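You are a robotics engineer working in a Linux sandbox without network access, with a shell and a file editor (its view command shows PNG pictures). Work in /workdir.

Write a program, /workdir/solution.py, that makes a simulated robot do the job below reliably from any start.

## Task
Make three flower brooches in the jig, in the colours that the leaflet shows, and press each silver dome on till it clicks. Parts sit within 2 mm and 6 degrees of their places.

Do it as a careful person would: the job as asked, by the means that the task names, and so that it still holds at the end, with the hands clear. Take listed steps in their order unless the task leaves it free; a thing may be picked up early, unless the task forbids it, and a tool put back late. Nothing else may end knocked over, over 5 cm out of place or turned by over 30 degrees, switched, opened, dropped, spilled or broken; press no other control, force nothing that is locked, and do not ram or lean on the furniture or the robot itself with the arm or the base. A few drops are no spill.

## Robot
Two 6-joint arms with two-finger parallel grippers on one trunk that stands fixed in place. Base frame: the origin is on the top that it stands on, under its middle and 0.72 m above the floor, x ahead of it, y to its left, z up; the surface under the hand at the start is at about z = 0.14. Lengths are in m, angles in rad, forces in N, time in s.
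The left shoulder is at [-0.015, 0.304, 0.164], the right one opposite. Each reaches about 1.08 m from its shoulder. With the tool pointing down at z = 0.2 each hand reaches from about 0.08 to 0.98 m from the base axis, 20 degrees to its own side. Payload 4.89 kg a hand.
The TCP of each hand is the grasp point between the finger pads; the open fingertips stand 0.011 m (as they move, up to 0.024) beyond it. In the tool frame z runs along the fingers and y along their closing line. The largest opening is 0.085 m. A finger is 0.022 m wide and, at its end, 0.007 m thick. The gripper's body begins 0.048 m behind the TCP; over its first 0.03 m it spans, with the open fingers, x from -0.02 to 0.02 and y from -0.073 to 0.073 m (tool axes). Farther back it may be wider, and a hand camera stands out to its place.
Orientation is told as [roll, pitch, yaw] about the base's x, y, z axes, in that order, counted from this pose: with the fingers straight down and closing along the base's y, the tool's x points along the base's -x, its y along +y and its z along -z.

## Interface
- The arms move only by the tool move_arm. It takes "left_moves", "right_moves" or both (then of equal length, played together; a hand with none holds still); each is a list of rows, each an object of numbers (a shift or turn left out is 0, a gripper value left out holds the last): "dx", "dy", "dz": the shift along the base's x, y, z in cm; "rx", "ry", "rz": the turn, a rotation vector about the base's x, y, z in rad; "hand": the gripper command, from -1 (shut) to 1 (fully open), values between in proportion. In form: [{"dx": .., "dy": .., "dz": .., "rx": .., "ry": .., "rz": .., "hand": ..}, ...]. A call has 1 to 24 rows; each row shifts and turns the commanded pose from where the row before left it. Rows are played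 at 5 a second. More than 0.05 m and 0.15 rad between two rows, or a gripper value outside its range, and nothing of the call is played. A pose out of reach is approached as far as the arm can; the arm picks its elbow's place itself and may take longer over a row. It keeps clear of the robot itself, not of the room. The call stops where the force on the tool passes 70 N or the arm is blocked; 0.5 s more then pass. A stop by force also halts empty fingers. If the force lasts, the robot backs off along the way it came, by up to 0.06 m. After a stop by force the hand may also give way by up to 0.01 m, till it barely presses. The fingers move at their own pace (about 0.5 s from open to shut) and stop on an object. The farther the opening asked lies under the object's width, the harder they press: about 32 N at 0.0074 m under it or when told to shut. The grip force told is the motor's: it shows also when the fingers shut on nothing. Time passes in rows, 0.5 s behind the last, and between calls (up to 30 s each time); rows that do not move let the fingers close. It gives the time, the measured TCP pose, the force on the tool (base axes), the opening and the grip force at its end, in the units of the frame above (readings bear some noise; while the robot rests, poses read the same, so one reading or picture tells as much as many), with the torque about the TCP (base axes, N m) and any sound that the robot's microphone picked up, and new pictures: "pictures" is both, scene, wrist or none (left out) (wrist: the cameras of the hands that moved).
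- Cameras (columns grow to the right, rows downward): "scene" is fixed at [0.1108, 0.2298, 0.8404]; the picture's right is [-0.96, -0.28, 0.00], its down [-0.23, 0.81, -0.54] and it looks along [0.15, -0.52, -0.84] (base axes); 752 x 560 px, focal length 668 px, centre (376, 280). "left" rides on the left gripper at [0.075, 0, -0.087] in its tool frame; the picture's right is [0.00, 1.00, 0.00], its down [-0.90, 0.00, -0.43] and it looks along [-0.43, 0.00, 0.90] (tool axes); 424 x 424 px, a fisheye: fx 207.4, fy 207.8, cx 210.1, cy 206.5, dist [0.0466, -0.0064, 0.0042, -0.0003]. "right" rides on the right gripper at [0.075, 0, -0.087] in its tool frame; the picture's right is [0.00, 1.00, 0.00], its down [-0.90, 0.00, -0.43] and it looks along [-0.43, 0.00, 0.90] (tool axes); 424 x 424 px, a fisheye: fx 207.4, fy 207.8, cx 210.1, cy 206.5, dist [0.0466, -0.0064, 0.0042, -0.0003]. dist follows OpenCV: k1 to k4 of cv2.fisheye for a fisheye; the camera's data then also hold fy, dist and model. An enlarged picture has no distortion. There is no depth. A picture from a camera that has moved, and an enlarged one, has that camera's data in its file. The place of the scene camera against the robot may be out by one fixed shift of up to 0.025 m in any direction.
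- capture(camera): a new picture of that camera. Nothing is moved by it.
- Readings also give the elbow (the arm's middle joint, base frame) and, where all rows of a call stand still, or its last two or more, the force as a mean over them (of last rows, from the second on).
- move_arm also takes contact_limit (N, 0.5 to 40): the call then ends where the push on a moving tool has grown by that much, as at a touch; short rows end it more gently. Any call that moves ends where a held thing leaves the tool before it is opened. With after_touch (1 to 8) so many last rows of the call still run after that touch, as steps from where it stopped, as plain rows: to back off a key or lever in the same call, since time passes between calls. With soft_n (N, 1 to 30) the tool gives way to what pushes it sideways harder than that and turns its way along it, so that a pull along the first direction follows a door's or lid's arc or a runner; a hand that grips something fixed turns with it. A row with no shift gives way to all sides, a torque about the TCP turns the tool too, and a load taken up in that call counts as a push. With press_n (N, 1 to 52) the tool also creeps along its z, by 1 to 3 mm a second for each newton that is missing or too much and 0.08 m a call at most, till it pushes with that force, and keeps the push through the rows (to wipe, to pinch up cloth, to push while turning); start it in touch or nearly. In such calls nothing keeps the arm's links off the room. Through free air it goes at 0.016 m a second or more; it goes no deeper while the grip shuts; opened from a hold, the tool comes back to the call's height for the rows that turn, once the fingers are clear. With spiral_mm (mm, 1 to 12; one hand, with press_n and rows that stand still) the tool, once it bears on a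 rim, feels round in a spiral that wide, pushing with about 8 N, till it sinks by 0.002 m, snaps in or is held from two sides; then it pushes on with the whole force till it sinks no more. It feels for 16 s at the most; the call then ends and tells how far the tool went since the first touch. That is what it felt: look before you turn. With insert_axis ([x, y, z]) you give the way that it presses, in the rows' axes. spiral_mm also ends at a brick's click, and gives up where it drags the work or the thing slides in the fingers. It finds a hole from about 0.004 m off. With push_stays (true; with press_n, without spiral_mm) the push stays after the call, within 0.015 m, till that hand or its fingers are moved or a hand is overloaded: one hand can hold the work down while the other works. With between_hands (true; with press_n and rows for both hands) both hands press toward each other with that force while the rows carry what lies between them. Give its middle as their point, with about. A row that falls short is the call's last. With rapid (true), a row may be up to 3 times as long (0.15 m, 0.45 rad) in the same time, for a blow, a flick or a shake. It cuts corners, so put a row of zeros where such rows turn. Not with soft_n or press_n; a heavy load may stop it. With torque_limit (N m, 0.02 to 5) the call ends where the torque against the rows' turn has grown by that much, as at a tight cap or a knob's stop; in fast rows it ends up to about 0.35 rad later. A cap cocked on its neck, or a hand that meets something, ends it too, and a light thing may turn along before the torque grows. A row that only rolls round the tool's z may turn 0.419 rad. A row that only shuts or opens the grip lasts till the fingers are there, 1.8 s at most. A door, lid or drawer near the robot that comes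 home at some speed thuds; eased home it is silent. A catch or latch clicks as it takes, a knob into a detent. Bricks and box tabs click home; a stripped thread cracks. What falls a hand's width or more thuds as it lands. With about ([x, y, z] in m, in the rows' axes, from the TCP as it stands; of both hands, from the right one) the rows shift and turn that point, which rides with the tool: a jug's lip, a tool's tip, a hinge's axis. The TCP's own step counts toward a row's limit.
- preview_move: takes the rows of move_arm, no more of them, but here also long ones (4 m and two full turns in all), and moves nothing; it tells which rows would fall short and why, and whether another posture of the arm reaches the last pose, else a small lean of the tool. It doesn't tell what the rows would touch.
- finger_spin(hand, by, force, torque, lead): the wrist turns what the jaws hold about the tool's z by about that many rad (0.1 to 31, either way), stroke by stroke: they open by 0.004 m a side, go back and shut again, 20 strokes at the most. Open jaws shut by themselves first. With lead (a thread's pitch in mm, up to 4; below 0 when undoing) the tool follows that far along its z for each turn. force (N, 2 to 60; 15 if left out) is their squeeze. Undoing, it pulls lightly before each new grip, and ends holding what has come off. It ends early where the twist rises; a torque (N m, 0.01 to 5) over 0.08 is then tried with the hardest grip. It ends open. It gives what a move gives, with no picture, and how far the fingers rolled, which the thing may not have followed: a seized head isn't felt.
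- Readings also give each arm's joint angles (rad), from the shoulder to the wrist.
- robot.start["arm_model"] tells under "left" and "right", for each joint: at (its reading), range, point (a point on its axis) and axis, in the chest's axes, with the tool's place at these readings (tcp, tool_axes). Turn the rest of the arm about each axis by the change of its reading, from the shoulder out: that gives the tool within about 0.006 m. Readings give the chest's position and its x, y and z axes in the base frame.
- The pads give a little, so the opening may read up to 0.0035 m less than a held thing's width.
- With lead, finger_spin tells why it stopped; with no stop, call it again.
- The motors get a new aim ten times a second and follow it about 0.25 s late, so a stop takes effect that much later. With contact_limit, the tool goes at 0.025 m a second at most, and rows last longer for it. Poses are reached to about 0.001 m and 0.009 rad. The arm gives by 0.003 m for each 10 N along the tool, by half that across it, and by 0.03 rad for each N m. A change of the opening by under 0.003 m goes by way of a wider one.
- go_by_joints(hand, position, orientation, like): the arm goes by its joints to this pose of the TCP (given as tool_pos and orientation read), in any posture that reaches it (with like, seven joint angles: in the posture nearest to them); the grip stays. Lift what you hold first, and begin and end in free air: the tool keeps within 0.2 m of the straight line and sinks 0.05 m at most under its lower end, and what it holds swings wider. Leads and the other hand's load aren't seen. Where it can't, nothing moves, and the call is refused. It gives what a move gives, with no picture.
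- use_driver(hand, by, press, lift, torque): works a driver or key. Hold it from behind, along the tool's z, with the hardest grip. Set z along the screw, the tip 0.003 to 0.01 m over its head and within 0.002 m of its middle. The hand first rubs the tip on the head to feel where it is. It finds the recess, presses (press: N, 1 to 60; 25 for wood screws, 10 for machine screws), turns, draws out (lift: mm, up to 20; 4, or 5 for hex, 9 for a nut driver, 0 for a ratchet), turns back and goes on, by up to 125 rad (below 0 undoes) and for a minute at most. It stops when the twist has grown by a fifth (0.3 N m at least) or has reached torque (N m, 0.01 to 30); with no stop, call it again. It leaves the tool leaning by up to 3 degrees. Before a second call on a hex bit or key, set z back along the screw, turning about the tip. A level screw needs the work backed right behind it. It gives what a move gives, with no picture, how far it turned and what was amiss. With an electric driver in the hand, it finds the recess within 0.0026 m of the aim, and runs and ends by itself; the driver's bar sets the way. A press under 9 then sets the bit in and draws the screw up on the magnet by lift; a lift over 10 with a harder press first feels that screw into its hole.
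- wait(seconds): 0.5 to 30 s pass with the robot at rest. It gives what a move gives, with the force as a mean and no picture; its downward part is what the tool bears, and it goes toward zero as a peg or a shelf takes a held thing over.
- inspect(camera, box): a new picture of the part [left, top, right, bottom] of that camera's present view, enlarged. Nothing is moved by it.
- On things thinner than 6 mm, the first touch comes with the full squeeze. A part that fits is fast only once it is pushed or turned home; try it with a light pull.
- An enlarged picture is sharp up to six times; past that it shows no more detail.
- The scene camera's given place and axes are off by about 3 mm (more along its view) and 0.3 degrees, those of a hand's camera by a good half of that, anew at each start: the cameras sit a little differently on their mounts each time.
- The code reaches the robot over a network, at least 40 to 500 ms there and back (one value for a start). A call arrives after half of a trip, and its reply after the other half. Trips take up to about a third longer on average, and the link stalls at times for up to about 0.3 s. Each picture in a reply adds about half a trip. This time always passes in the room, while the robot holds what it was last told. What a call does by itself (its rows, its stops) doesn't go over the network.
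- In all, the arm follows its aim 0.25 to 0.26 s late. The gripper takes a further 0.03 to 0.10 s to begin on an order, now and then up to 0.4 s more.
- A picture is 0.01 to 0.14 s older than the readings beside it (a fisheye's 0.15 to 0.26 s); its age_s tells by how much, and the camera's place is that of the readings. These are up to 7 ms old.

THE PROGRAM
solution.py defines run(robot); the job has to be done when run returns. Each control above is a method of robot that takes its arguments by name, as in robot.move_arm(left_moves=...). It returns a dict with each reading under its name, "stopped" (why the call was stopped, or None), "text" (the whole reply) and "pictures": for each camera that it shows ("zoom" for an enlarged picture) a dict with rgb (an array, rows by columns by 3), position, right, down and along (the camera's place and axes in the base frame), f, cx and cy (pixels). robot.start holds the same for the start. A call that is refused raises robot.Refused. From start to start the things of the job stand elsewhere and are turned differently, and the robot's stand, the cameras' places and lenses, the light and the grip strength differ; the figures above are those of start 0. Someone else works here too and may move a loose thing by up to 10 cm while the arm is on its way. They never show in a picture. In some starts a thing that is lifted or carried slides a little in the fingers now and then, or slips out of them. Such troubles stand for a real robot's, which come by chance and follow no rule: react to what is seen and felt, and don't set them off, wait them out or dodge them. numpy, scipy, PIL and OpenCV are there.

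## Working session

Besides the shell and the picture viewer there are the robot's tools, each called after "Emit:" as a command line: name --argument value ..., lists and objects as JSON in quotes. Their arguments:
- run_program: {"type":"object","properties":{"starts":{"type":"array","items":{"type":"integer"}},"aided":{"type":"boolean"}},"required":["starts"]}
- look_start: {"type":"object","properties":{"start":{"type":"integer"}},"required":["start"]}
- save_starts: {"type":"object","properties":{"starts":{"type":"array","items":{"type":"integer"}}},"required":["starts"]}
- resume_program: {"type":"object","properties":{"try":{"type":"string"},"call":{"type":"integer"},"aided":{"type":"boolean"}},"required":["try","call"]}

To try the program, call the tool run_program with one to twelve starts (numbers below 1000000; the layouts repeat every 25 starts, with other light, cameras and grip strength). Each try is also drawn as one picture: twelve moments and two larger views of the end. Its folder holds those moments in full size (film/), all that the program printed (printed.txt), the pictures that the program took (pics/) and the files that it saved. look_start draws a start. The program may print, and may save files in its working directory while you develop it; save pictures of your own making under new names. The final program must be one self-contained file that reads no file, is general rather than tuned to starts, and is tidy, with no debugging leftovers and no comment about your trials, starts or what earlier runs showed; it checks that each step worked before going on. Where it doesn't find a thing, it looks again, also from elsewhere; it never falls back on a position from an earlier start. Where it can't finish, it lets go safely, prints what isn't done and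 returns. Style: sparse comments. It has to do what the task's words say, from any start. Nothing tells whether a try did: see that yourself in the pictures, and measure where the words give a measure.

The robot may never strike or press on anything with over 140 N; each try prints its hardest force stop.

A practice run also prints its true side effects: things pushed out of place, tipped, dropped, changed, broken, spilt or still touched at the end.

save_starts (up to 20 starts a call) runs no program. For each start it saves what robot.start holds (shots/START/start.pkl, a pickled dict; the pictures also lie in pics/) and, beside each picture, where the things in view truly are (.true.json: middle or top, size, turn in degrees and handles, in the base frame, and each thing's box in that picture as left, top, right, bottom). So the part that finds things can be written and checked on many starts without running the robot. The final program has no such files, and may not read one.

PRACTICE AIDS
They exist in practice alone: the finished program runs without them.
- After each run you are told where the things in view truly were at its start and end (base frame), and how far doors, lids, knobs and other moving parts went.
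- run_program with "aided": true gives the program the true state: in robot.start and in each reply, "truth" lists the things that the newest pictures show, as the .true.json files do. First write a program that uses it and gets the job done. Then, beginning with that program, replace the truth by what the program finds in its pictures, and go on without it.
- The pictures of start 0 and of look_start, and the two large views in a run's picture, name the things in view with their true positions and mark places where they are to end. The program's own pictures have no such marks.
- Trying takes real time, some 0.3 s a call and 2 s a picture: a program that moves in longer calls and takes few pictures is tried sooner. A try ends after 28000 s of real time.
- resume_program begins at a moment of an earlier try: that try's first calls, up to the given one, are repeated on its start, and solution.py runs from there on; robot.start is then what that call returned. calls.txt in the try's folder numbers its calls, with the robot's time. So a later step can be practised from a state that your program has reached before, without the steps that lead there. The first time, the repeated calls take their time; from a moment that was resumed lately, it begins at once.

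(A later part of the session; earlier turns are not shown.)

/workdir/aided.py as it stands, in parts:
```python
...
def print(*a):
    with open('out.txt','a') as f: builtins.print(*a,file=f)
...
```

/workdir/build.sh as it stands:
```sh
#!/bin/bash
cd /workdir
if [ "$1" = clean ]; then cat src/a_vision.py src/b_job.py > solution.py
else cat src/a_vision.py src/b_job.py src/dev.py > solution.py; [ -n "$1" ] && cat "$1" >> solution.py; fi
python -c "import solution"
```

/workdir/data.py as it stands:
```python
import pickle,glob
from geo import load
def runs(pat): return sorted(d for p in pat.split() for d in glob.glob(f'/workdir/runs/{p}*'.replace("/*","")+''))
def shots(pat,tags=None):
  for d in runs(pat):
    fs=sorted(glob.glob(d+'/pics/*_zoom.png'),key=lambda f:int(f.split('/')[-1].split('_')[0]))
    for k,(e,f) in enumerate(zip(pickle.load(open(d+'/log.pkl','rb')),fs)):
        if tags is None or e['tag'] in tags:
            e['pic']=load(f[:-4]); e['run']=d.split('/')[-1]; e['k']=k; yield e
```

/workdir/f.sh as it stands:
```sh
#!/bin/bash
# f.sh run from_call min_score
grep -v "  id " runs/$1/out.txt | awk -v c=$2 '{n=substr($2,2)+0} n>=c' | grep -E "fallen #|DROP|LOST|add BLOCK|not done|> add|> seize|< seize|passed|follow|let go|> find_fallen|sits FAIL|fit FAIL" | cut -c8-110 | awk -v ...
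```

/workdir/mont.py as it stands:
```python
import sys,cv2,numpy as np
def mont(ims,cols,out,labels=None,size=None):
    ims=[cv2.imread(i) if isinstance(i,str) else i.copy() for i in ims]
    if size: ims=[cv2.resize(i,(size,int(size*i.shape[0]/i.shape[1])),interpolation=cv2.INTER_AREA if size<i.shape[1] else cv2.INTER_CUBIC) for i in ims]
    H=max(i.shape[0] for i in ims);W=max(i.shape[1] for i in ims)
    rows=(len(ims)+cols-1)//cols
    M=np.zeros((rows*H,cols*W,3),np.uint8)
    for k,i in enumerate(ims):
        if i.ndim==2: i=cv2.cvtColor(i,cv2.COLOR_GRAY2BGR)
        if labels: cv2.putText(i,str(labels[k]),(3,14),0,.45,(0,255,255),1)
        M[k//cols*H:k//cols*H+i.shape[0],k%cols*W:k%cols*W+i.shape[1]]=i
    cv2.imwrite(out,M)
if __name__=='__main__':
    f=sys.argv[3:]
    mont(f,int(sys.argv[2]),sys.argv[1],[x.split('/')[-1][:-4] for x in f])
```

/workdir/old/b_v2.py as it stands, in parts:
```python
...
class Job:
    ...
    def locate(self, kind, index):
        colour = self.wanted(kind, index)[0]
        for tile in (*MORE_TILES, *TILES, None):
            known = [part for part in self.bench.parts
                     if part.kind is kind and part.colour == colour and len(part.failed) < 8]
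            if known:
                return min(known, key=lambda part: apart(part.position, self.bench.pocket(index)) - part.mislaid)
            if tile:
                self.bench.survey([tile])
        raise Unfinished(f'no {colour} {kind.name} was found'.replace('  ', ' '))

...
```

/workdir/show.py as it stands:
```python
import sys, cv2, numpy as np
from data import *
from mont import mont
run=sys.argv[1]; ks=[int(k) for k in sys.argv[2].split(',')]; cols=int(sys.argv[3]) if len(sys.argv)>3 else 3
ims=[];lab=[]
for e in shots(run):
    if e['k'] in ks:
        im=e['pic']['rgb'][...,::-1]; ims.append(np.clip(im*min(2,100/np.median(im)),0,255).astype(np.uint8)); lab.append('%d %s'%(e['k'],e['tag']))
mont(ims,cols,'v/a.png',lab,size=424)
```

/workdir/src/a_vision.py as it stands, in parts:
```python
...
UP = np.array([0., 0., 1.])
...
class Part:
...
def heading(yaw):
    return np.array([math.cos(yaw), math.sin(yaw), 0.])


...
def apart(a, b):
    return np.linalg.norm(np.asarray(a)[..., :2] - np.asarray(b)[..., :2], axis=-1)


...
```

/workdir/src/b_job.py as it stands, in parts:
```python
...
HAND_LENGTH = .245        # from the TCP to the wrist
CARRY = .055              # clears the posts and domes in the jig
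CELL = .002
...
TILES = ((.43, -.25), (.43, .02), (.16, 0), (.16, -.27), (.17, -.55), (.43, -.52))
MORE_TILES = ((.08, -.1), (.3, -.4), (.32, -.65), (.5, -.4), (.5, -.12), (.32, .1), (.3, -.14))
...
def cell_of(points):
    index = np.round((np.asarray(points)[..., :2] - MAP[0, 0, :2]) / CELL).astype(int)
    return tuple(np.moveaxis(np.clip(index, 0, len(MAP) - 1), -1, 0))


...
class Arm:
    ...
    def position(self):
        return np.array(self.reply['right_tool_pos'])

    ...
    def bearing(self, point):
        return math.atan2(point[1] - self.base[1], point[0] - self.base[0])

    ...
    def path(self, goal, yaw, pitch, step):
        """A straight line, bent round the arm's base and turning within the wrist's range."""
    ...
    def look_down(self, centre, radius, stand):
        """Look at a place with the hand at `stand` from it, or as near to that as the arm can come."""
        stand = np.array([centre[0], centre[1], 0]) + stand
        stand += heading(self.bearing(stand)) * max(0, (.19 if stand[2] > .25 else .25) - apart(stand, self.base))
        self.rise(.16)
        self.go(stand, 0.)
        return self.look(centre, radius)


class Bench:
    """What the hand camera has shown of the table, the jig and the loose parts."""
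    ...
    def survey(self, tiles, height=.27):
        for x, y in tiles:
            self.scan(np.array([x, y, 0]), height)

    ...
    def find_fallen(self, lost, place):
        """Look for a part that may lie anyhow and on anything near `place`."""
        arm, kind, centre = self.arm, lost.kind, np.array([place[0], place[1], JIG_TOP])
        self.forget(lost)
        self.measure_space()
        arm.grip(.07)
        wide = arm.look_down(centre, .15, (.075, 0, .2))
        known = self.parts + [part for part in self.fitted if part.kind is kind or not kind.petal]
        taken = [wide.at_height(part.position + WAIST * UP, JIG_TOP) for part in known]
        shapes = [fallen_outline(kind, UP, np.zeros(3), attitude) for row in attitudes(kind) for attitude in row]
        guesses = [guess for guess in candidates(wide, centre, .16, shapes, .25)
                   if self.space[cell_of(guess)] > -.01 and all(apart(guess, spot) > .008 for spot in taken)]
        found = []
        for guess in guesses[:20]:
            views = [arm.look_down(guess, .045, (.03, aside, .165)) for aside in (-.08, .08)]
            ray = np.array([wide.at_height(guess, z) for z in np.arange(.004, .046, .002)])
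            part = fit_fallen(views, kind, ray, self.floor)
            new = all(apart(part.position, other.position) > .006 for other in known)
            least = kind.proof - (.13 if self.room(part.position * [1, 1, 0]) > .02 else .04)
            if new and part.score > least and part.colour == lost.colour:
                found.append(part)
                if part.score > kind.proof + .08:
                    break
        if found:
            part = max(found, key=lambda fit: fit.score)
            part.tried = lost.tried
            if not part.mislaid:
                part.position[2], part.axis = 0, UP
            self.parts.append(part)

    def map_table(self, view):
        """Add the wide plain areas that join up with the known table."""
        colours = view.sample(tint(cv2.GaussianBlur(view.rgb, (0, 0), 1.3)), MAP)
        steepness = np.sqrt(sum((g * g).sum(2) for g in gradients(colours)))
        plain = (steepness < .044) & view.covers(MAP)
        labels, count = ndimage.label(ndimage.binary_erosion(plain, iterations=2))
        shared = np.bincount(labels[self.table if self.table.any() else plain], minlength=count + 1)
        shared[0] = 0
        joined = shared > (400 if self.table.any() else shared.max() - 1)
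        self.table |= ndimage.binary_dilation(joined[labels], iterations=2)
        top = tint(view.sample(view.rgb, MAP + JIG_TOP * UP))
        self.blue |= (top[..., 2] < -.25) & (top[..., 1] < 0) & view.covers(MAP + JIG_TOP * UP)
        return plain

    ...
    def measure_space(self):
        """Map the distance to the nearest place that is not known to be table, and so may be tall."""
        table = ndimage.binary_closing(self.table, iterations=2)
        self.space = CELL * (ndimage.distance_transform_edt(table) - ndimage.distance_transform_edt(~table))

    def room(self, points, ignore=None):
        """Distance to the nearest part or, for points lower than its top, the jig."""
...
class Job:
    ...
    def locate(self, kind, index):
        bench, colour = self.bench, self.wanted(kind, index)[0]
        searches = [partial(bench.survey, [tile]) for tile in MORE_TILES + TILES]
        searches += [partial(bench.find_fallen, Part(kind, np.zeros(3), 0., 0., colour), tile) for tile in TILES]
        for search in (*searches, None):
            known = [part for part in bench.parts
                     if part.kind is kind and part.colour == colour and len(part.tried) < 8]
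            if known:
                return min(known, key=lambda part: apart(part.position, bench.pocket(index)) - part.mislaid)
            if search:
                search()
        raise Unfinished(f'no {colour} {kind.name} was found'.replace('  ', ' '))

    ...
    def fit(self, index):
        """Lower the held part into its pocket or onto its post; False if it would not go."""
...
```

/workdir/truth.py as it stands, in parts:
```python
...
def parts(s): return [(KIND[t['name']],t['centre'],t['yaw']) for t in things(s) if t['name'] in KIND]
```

```bash
cd /workdir; ./f.sh 025_start21 686 .3 | awk '{n=substr($1,2)+0} NR<=26' | cut -c1-100; echo ---; grep -v "  id " runs/025_start7/out.txt | grep -E "> add|> seize|DROP|> pick_up" | awk '{n=substr($2,2)+0} n>=700 && n<=1215' | cut -c8-90 | tail -32; echo; for r in 21 7 13; do python - <<E
import re
best=[]
for l in open('runs/025_start$r/moves.txt'):
    m=re.search(r'\[(.*?)\] \[.*?\] \[(.*?)\]',l); p=eval(m[1]); f=eval(m[2])
    if p[2]<230 and p[0]>545: best.append((p,f,l.split()[1:3]))
best.sort(key=lambda b:-b[0][0]); print($r,len(best),best[:3])
E
done
```

```text
c688   DROP mode 1 [333.0, -331.1, 81.1] #209
c690 < fit LOST [333.0, -331.1, 81.1]
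c712 < sits FAIL
c712 > find_fallen ('dome', '', [333.0, -331.1])
(1 low) c724   fallen #216 dome  s0.30 [345.0, -320.6, 43.6] tilt 91 toward -129
c728   fallen #218 dome  s0.34 [333.6, -196.2, 30.0] tilt 115 toward -85
(3 low) c744   fallen #226 dome  s0.34 [299.3, -313.3, 44.2] tilt 101 toward 179
(6 low) c768 > add ===== dome 0
c773 > seize (-68, 0, [343.5, -512.2, 25.9], 'crowd 0.60')
c778 < seize (True, [343.7, -512.6, 26.3], 0.0174, [0.2, 0.0, 26.3])
c788   let go at [334.9, -329.6, 33.5] [0.4, -1.3, -0.2]
c792 > add ===== dome 1
c797 > seize (51, 45, [103.3, -306.8, 26.6], 'crowd 0.00')
c802 < seize (True, [103.3, -306.4, 26.8], 0.0169, [-12.0, 0.0, 26.0])
c806   let go at [169.3, -150.0, -0.2] [0.8, -0.2, -0.1]
c808 > add ===== dome 1
c812 > seize (68, 0, [169.9, -151.4, 25.9], 'crowd 0.00')
c819 < seize (True, [169.9, -150.8, 26.0], 0.0175, [0.3, 0.0, 26.0])
c822   DROP mode 0 [335.2, -255.6, 81.0] #248
c824 < fit LOST [335.2, -255.6, 81.0]
c828 < sits FAIL
c828 > find_fallen ('dome', '', [335.2, -255.6])
(1 low) c840   fallen #253 dome  s0.31 [347.7, -314.2, 21.0] tilt 117 toward 49
(1 low) c848   fallen #257 dome  s0.68 [264.4, -226.7, -2.5] tilt 3 toward 178
c848 > add ===== dome 1
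c852 > seize (13, 0, [262.6, -227.2, 25.9], 'crowd 0.00')
---
c801 > pick_up ('dome', '', [420.2, -162.9, 0.0], 'd0.442')
c806 > seize (36, 0, [419.7, -161.4, 25.9], 'crowd 0.00')
c829 > add ===== dome 1
c829 > pick_up ('dome', '', [333.9, -53.7, 0.0], 'd0.457')
c833 > seize (53, 0, [332.1, -54.0, 25.9], 'crowd 0.00')
c842   DROP mode 2 [335.2, -203.2, 78.3] #263
c856 > add ===== dome 1
c856 > pick_up ('dome', '', [346.3, -170.8, 27.9], 'd0.380')
c859 > seize (81, 0, [345.7, -172.0, 40.7], 'crowd 0.63')
c878 > add ===== dome 1
c878 > pick_up ('dome', '', [216.2, -183.2, 10.1], 'd0.284')
c881 > seize (77, 52, [219.0, -171.7, 24.5], 'crowd 0.00')
c900 > add ===== dome 1
c900 > pick_up ('dome', '', [189.8, 28.3, 9.9], 'd0.467')
c908 > seize (94, 35, [189.5, 34.1, 27.0], 'crowd 0.01')
c952 > add ===== dome 1
c952 > pick_up ('dome', '', [184.2, 9.7, 0.4], 'd0.447')
c955 > seize (14, 0, [187.5, 10.4, 25.1], 'crowd 0.00')
c992 > add ===== dome 1
c992 > pick_up ('dome', '', [194.6, 16.8, 4.7], 'd0.457')
c995 > seize (113, 0, [195.8, 12.4, 25.1], 'crowd 0.00')
c1056 > add ===== dome 1
c1056 > pick_up ('dome', '', [259.3, -25.5, 0.0], 'd0.442')
c1060 > seize (63, 0, [258.8, -27.1, 25.9], 'crowd 0.00')
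c1082 > add ===== dome 2
c1082 > pick_up ('dome', '', [177.8, -58.6, 0.0], 'd0.380')
c1086 > seize (142, 0, [177.4, -60.5, 25.9], 'crowd 0.00')
c1097   DROP mode 3 [325.4, -126.1, 79.1] #337
c1159 > add ===== dome 2
c1159 > pick_up ('dome', '', [184.2, -60.7, 4.7], 'd0.380')
c1162 > seize (81, 0, [183.3, -65.1, 25.1], 'crowd 0.00')
c1213 > add ===== dome 2

21 11 [((605.8, 196.8, 165.4), (0.1, -1.0, 1.2), ['_play2', 'go']), ((605.1, 39.4, 164.7), (0.0, -0.2, 0.3), ['_play2', 'go']), ((583.9, 35.0, 164.5), (0.5, 0.5, -1.2), ['_play2', 'grip'])]
7 64 [((613.1, -281.5, 164.0), (0.0, 0.8, 0.6), ['_play2', 'grip']), ((612.8, -281.3, 163.7), (-0.7, -1.8, -0.3), ['_play2', 'go']), ((612.6, 230.8, 167.4), (-0.2, 0.5, 0.3), ['_play2', 'go'])]
13 52 [((604.8, -386.0, 163.5), (-0.4, 0.0, 0.5), ['_play2', 'go']), ((604.7, -386.0, 163.3), (0.1, -0.1, -0.2), ['_play2', 'grip']), ((603.6, -637.5, 163.8), (-0.7, 1.0, 0.8), ['_play2', 'go'])]
```

```bash
cd /workdir; awk '{n=substr($2,2)+0} n>=1170 && n<=1262' runs/025_start7/out.txt | cut -c8-130 | grep -v "fallen.*s0.[012]" | head -50; grep "< find_fallen" runs/025_start7/out.txt | head -30 | awk '{printf "%s:%s ",$2,$5}'; python show.py 025_start21/ 213 1
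```

```text
c1171     ! _play2 [180.4, -46.5, 23.1] [0.4, 1.1, 0.7] 0.0174 []
c1171   let go at [180.2, -60.3, 7.4] [0.4, 1.1, 0.7]
c1173 > find_fallen ('dome', '', [180.0, -60.0])
c1181   fallen #368 dome  s0.50 [181.1, -51.5, -3.2] tilt 2 toward 156
c1185   fallen #370 dome  s-0.62 [321.9, -186.9, 20.3] tilt 60 toward -45
c1193   fallen #374 dome  s-0.60 [322.6, -113.1, 17.5] tilt 40 toward -47
c1197   fallen #376 dome  s-0.51 [314.9, -133.3, 15.9] tilt 43 toward 1
c1208     ! _play2 [59.8, -31.8, 166.4] [0.7, 0.4, 0.4] 0.0704 ["right hand out of reach, approached as far as the arm can:
c1213 < find_fallen 1
c1213 > add ===== dome 2
c1213 > scan ([80.0, -100.0], 0.27)
c1216   id #387 [-45.0, -13.0] [0.23, 0.14, 0.21, 0.23] ->
c1217   id #388 [-67.0, -274.0] [0.23, 0.19, 0.35, 0.32] ->
c1217 > scan ([300.0, -400.0], 0.27)
c1219 > scan ([320.0, -650.0], 0.27)
c1221 > scan ([500.0, -400.0], 0.27)
c1224   id #392 [617.0, -237.0] [0.19, 0.13, 0.18, 0.3] ->
c1225   id #393 [616.0, -217.0] [0.16, 0.15, 0.18, 0.22] ->
c1226   id #394 [558.0, -294.0] [0.3, 0.2, 0.29, 0.28] ->
c1227   id #395 [562.0, -238.0] [0.27, 0.15, 0.26, 0.27] ->
c1227 > scan ([500.0, -120.0], 0.27)
c1230   id #397 [619.0, -268.0] [0.19, 0.21, 0.17, 0.34] ->
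c1231   id #398 [587.0, -56.0] [0.23, 0.15, 0.27, 0.24] ->
c1232   id #399 [565.0, -231.0] [0.27, 0.24, 0.28, 0.29] ->
c1233   id #400 [557.0, -288.0] [0.29, 0.17, 0.31, 0.33] ->
c1233 > scan ([320.0, 100.0], 0.27)
c1236   id #402 [253.0, 157.0] [0.38, 0.29, 0.41, 0.3] ->
c1237   id #403 [243.0, 248.0] [0.38, 0.24, 0.41, 0.32] ->
c1238   id #404 [408.0, 152.0] [0.3, 0.16, 0.33, 0.24] ->
c1239   id #405 [329.0, 240.0] [0.18, 0.2, 0.31, 0.14] ->
c1240   id #406 [334.0, 152.0] [0.33, 0.2, 0.33, 0.25] ->
c1240 > scan ([300.0, -140.0], 0.27)
c1242 > scan ([430.0, -250.0], 0.27)
c1245   id #409 [574.0, -266.0] [0.24, 0.17, 0.48, 0.33] ->
c1246   id #410 [573.0, -322.0] [0.24, 0.21, 0.44, 0.35] ->
c1247   id #411 [576.0, -211.0] [0.21, 0.22, 0.46, 0.3] ->
c1248   id #412 [583.0, -133.0] [0.15, 0.15, 0.24, 0.27] ->
c1249   id #413 [583.0, -83.0] [0.18, 0.17, 0.2, 0.18] ->
c1250   id #414 [560.0, -153.0] [0.15, 0.14, 0.23, 0.19] ->
c1250 > scan ([430.0, 20.0], 0.27)
c1253   id #416 [251.0, 159.0] [0.22, 0.39, 0.36, 0.26] ->
c1254   id #417 [408.0, 157.0] [0.22, 0.18, 0.35, 0.22] ->
c1255   id #418 [336.0, 151.0] [0.37, 0.18, 0.38, 0.22] ->
c1255 > scan ([160.0, 0.0], 0.27)
c1258   id #420 [257.0, 164.0] [0.2, 0.34, 0.35, 0.25] ->
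c1258 > scan ([160.0, -270.0], 0.27)
c1261   id #422 [103.0, -381.0] [0.17, 0.18, 0.13, 0.31] ->
c1261 > scan ([170.0, -550.0], 0.27)
c103:12 c165:11 c259:10 c281:10 c561:3 c606:3 c643:3 c688:3 c746:3 c801:3 c856:2 c878:2 c900:2 c952:2 c992:2 c1056:2 c1159:1 c1213:1 c1313:1 c1376:2 c1402:1 c1512:1 c1539:2 c1573:1 c1669:1 c1700:2 c1730:1 c1816:1 c1847:2 c1881:1 
```

View /workdir/v/a.png

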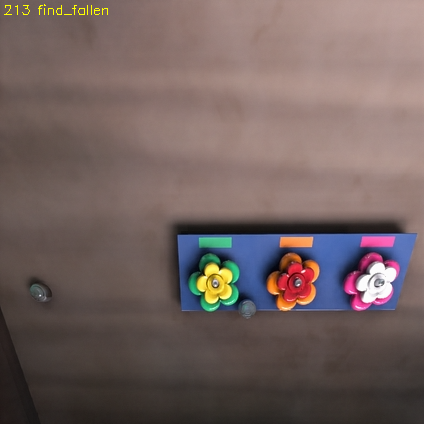

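```bash
cd /workdir; python - <<'E'
import re,cv2,numpy as np,sys,collections
sys.path.insert(0,'/tmp'); from sol import *
for r in (2,21,7,13):
    t=open(f'runs/025_start{r}/out.txt').read(); m=re.search(r'< find_jig \(True, \[(.*?)\]',t); jig=np.array(eval(m[1]))
    b=Bench.__new__(Bench); b.table=cv2.imread(f'runs/025_start{r}/map.png')[...,1]>0; b.measure_space()
    G={}
    for m in re.finditer(r'fallen #\d+ (back|dome)  s(0\.\d+) (\[.*?\]) tilt (\d+)',t):
        s=float(m[2]); p=np.array(eval(m[3]))
        if .33<s<.52:
            k=(m[1],)+tuple(((p-jig)[:2]/15).round().astype(int)*15)
            if k not in G or s>G[k][0]: G[k]=(s,int(m[4]),round(p[2]),round(1000*b.space[cell_of(p/1000)]))
    print(r,'; '.join('%s%d,%d s%.2f t%d z%d sp%d'%(k[0][0],k[1],k[2],*v) for k,v in sorted(G.items()) if v[0]>.36))
E
```

```text
2 b15,-75 s0.42 t22 z10 sp115; b15,0 s0.40 t23 z10 sp53; b15,75 s0.44 t17 z9 sp40
21 b-30,75 s0.38 t81 z22 sp212; b15,0 s0.41 t24 z9 sp170; b15,75 s0.44 t23 z8 sp170; d-75,360 s0.41 t117 z9 sp-21
7 b15,75 s0.41 t25 z8 sp260; d-150,150 s0.50 t2 z-3 sp139; d-75,180 s0.48 t90 z6 sp154; d-75,360 s0.39 t96 z7 sp-22; d-60,180 s0.48 t1 z0 sp158; d-60,360 s0.43 t64 z6 sp-16; d-30,75 s0.38 t93 z29 sp263; d-30,510 s0.38 t101 z20 sp-14; d15,90 s0.37 t43 z24 sp242
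13 b0,75 s0.41 t90 z16 sp190; b45,75 s0.42 t99 z21 sp156; b60,435 s0.38 t76 z10 sp-13; d-105,90 s0.50 t1 z1 sp224; d-30,0 s0.49 t1 z12 sp218; d15,75 s0.41 t94 z26 sp184; d45,90 s0.43 t59 z2 sp160; d60,90 s0.51 t134 z7 sp139; d75,105 s0.46 t80 z4 sp122
```

```bash
cd /workdir; python - <<'E'
def sub(f,a,b,n=1):
    s=open(f).read(); assert s.count(a)==n,(a,s.count(a)); open(f,'w').write(s.replace(a,b))
A,B='src/a_vision.py','src/b_job.py'
sub(B,'''        searches = [partial(bench.survey, [tile]) for tile in MORE_TILES + TILES]
        searches += [partial(bench.find_fallen, Part(kind, np.zeros(3), 0., 0., colour), tile) for tile in TILES]
        for search in (*searches, None):
''','''        for tile in (*MORE_TILES, *TILES, None):
''')
sub(B,'''            if search:
                search()
''','''            if tile:
                bench.survey([tile])
''')
sub(B,'''CARRY = .055 ''','''LOW_REACH = .54           # farther ahead, a hand that hovers low would brush the leaflets
CARRY = .055 ''')
sub(B,'''        stand += heading(self.bearing(stand)) * max(0, (.19 if stand[2] > .25 else .25) - apart(stand, self.base))
''','''        low = stand[2] < .25
        stand += heading(self.bearing(stand)) * max(0, (.25 if low else .19) - apart(stand, self.base))
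        if low:
            stand[0] = min(stand[0], LOW_REACH)
''')
s=open(B).read()
i=s.index("            new = all(apart(part.position, other.position) > .006"); j=s.index("    def map_table")
s=s[:i]+'''            new = all(apart(part.position, other.position) > .006 for other in known)
            on_bare_ground = self.space[cell_of(part.position)] > -.003
            least = kind.proof - (.13 if self.room(part.position * [1, 1, 0]) > .02 else .04)
            if new and on_bare_ground and part.score > least and part.colour == lost.colour:
                found.append(part)
                if part.score > kind.proof + .08:
                    break
        if found:
            part = max(found, key=lambda fit: fit.score)
            if part.mislaid:
                part.tried = lost.tried
            else:
                part.position[2], part.axis = 0, UP
            self.parts.append(part)

'''+s[j:]
open(B,'w').write(s)
E
sed -n '/def look_down/,/return self.look/p;/def find_fallen/,/def map_table/p;/def locate/,/def seize/p' src/b_job.py
```

```text
    def look_down(self, centre, radius, stand):
        """Look at a place with the hand at `stand` from it, or as near to that as the arm can come."""
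        stand = np.array([centre[0], centre[1], 0]) + stand
        low = stand[2] < .25
        stand += heading(self.bearing(stand)) * max(0, (.25 if low else .19) - apart(stand, self.base))
        if low:
            stand[0] = min(stand[0], LOW_REACH)
        self.rise(.16)
        self.go(stand, 0.)
        return self.look(centre, radius)
    def find_fallen(self, lost, place):
        """Look for a part that may lie anyhow and on anything near `place`."""
        arm, kind, centre = self.arm, lost.kind, np.array([place[0], place[1], JIG_TOP])
        self.forget(lost)
        self.measure_space()
        arm.grip(.07)
        wide = arm.look_down(centre, .15, (.075, 0, .2))
        known = self.parts + [part for part in self.fitted if part.kind is kind or not kind.petal]
        taken = [wide.at_height(part.position + WAIST * UP, JIG_TOP) for part in known]
        shapes = [fallen_outline(kind, UP, np.zeros(3), attitude) for row in attitudes(kind) for attitude in row]
        guesses = [guess for guess in candidates(wide, centre, .16, shapes, .25)
                   if self.space[cell_of(guess)] > -.01 and all(apart(guess, spot) > .008 for spot in taken)]
        found = []
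        for guess in guesses[:20]:
            views = [arm.look_down(guess, .045, (.03, aside, .165)) for aside in (-.08, .08)]
            ray = np.array([wide.at_height(guess, z) for z in np.arange(.004, .046, .002)])
            part = fit_fallen(views, kind, ray, self.floor)
            new = all(apart(part.position, other.position) > .006 for other in known)
            on_bare_ground = self.space[cell_of(part.position)] > -.003
            least = kind.proof - (.13 if self.room(part.position * [1, 1, 0]) > .02 else .04)
            if new and on_bare_ground and part.score > least and part.colour == lost.colour:
                found.append(part)
                if part.score > kind.proof + .08:
                    break
        if found:
            part = max(found, key=lambda fit: fit.score)
            if part.mislaid:
                part.tried = lost.tried
            else:
                part.position[2], part.axis = 0, UP
            self.parts.append(part)

    def map_table(self, view):
    def locate(self, kind, index):
        bench, colour = self.bench, self.wanted(kind, index)[0]
        for tile in (*MORE_TILES, *TILES, None):
            known = [part for part in bench.parts
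                     if part.kind is kind and part.colour == colour and len(part.tried) < 8]
            if known:
                return min(known, key=lambda part: apart(part.position, bench.pocket(index)) - part.mislaid)
            if tile:
                bench.survey([tile])
        raise Unfinished(f'no {colour} {kind.name} was found'.replace('  ', ' '))

    def pick_up(self, part):
        """Take a part after a close look; False if it has to be tried again."""
        arm, bench = self.arm, self.bench
        way = next((way for way in bench.grasps(part)[:40] if arm.reaches(grasp_on(part, *way))), None)
        if way is None:
            bench.forget(part)
            return False
        grasp = grasp_on(part, *way)
        hemmed_in = bench.space[cell_of(part.position)] < .11
        arm.grip(grasp.width + .016)
        arm.go(grasp.raised(.13 if hemmed_in else .06), grasp.yaw, grasp.pitch)
        if hemmed_in and not arm.go(grasp.raised(.06), grasp.yaw, grasp.pitch, step=.004, contact_limit=5):
            part.tried.append(grasp)
            arm.rise(.16)
            return False
        if not part.mislaid:
            sight = fit_part(arm.look(part.position, .045), part.kind, part.position, .012)
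            if not sight.seen:
                bench.forget(part)
                arm.rise(.16)
                bench.scan(part.position, .2)
                return False
            turn = wrap(sight.yaw - part.yaw, FIFTH) if part.kind.petal else 0.
            changed = apart(sight.position, part.position) > .007 or abs(turn) > .1 or sight.colour != part.colour
            part.position, part.yaw, part.colour = sight.position, sight.yaw, sight.colour
            if changed:
                arm.rise(.16 if hemmed_in else .09)
                return False
            grasp = grasp_on(part, way[0] + turn, *way[1:])
        part.tried.append(grasp)
        if not self.seize(part, grasp):
            arm.rise(.16 if hemmed_in or part.mislaid else .09)
            if part.mislaid:
                bench.find_fallen(part, part.position)
            return False
        bench.forget(part)
        arm.go(grasp.raised(CARRY - part.position[2] + .025 * part.tipped), grasp.yaw, grasp.pitch, step=.02)
        if hemmed_in and not grasp.pitch:
            arm.go(bench.open_spot(part.position, 0)[0] + arm.position[2] * UP, grasp.yaw, step=.03)
        return True

    def seize(self, part, grasp):
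```

```bash
cd /workdir; ./build.sh clean; wc -l solution.py; awk 'length>120' solution.py; grep -n "#" solution.py; python - <<'E'
import ast,re
s=open('solution.py').read(); t=ast.parse(s)
names=[n.name for n in ast.walk(t) if isinstance(n,(ast.FunctionDef,ast.ClassDef))]+[x.id for n in t.body if isinstance(n,ast.Assign) for x in n.targets]+[a.asname or a.name for n in t.body if isinstance(n,(ast.Import,ast.ImportFrom)) for a in n.names]
print('used once:',[n for n in names if len(re.findall(r'\b'+n+r'\b',s))<2])
E
grep -n "open(\|pickle\|print(" solution.py; sed -n '/def crowding/,/^class Job/p' solution.py
```

```text
1195 solution.py
23:    width: float          # between the pads
24:    tips: float           # fingertips over its underside when gripped
25:    entry: float          # height of its underside as it meets the pocket or post
26:    seat: float           # height of its underside in the brooch
27:    proof: float          # least edge score that counts as seeing it
29:    petal: tuple = ()     # distance from the middle, radius, height
39:WAIST = .0045             # height of a part's widest place
50:    position: np.ndarray  # middle of its underside
51:    yaw: float            # direction of a petal
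95:# Outlines are arrays of edge samples, each row a point and its tangent.
135:    # The rim is rounded, so its silhouette runs low on the near side and high on the far side.
305:        # Seen from below, a dome or back is a plain ring, which other things pass for too easily.
419:UPRIGHT_REACH = .268      # nearer to its base than this, the arm has to lean the hand
420:HAND_LENGTH = .245        # from the TCP to the wrist
421:LOW_REACH = .54           # farther ahead, a hand that hovers low would brush the leaflets
422:CARRY = .055              # clears the posts and domes in the jig
478:    offset: np.ndarray    # of the part, in the tool's frame
479:    axis: np.ndarray      # likewise
480:    turn: float           # of the part against the tool
used once: ['run']
1172:                    print(f'Brooch {index + 1} is not done: {reason}.')
1193:        print(f'The brooches are not done: {reason}.')
    def crowding(self, grasp, part):
        """A cost for how near the fingers and the hand come to other things."""
        axes, reach = frame(grasp.yaw, grasp.pitch), grasp.width / 2 + .02
        fingers = [(x, s * reach, tip_length(grasp.width)) for x in (-.011, 0, .011) for s in (-1, 1)]
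        fingers, hand = (grasp.position + points @ axes.T for points in (np.array(fingers), HAND))
        room = self.room(fingers, part).min()
        return (150 * max(0, .01 - room) + 400 * max(0, -room)
                + 30 * max(0, .005 - self.space[cell_of(fingers)].min())
                + 8000 * max(0, .003 - self.space[cell_of(hand[hand[:, 2] < .16])].min()) ** 2)

    def grasps(self, part):
        """Ways to take a part, best first: upright where the arm reaches, else leaning in."""
        self.measure_space()
        distance, bearing = apart(part.position, self.arm.base), self.arm.bearing(part.position)
        options = []
        for pitch in np.radians([0, 15, 25, 35, 45, 52]):
            yaws = bearing + np.radians(np.arange(-110, 111, 10))
            if part.kind.petal and not part.tipped:
                yaws = part.yaw + (0 if pitch else PI / 2) + np.arange(10) * FIFTH / 2
            insets = (-.002, .004, .01) if pitch and part.kind is BACK else (0,)
            if part.tipped:
                insets = (.004, 0, -.004) if pitch and part.kind is DOME else (0, .004, -.004)
            for yaw in yaws:
                swing = wrap(yaw - bearing - (.3 if pitch else 0))
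                wrist = abs(distance + HAND_LENGTH * math.sin(pitch) * np.exp(1j * swing))
                if wrist < UPRIGHT_REACH or abs(swing) > 2:
                    continue
                setbacks = sum(abs(wrap(yaw - old.yaw)) + 2 * abs(pitch - old.pitch) < .45
                               for old in part.tried)
                axis = frame(yaw, pitch).T @ part.axis
                unhandy = 12 * axis[1] ** 2 + 5 * max(0, righting(axis)[1] - .6)
                for inset in insets:
                    cost = 3 * pitch + (.3 + pitch) * abs(swing) + 40 * abs(inset - insets[0]) + setbacks + unhandy
                    options.append((cost + self.crowding(grasp_on(part, yaw, pitch, inset), part), yaw, pitch, inset))
        return [option[1:] for option in sorted(options)]

    def open_spot(self, near, room, pitch=0.):
        """A place in an upright hand's reach with this much bare room, and the yaw for a hand leaning over it."""
        self.measure_space()
        spots = MAP[::5, ::5].reshape(-1, 3)
        yaws = np.arctan2(*(spots - self.arm.base).T[1::-1]) + (.3 if pitch else 0)
        outward = np.column_stack([np.cos(yaws), np.sin(yaws), 0 * yaws])
        reach = apart([spots, spots + HAND_LENGTH * math.sin(pitch) * outward], self.arm.base).min(0)
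        overhang = spots + 1.4 * HAND_LENGTH * abs(math.sin(pitch)) * outward
        cost = (apart(spots, near) + 10 * np.maximum(room - self.room(spots), 0)
                + 4 * np.maximum(.12 - self.space[cell_of(spots)], 0)
                + 10 * np.maximum(-self.space[cell_of(overhang)], 0)
                + 50 * np.maximum(UPRIGHT_REACH + .022 - reach, 0))
        if pitch < -.4:
            camera = spots - .13 * outward
            cost += 10 * np.maximum(.04 - self.room(camera), 0)
        return spots[cost.argmin()], yaws[cost.argmin()]


class Job:
```

```bash
cd /workdir; for d in runs/01[56]* runs/02[2345]*; do grep -v "  id " $d/out.txt | awk -v d=${d##*/} '/===== /{k=$(NF-2)} /> fit/{f=1} f&&/  jig /{s=substr($NF,2)+0; if(!(k in m)||s<m[k])m[k]=s; f=0} END{o=1; for(k in m) if(m[k]<o){o=m[k];w=k}; printf "%s:%.2f ", d, o}'; done; echo; grep -l follow_jig runs/0*/out.txt
```

```text
015_start1:0.41 015_start11:0.41 015_start12:0.39 015_start13:0.39 015_start14:0.46 015_start16:0.37 015_start17:0.42 015_start20:0.41 015_start22:0.42 015_start4:0.41 015_start6:0.41 015_start8:0.42 016_start10:0.43 016_start12:0.38 016_start15:0.42 016_start19:0.41 016_start2:1.00 016_start21:0.38 016_start22:0.45 016_start7:0.43 022_start28:0.39 023_start105:0.38 023_start208:0.40 023_start311:0.41 023_start413:0.42 023_start516:0.39 023_start52:0.42 023_start624:0.42 023_start731:0.42 024_start15:0.43 024_start2:0.43 024_start21:0.18 024_start7:0.37 025_start13:0.43 025_start2:0.42 025_start21:0.37 025_start7:0.42 
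runs/024_start2/out.txt
runs/024_start21/out.txt
```

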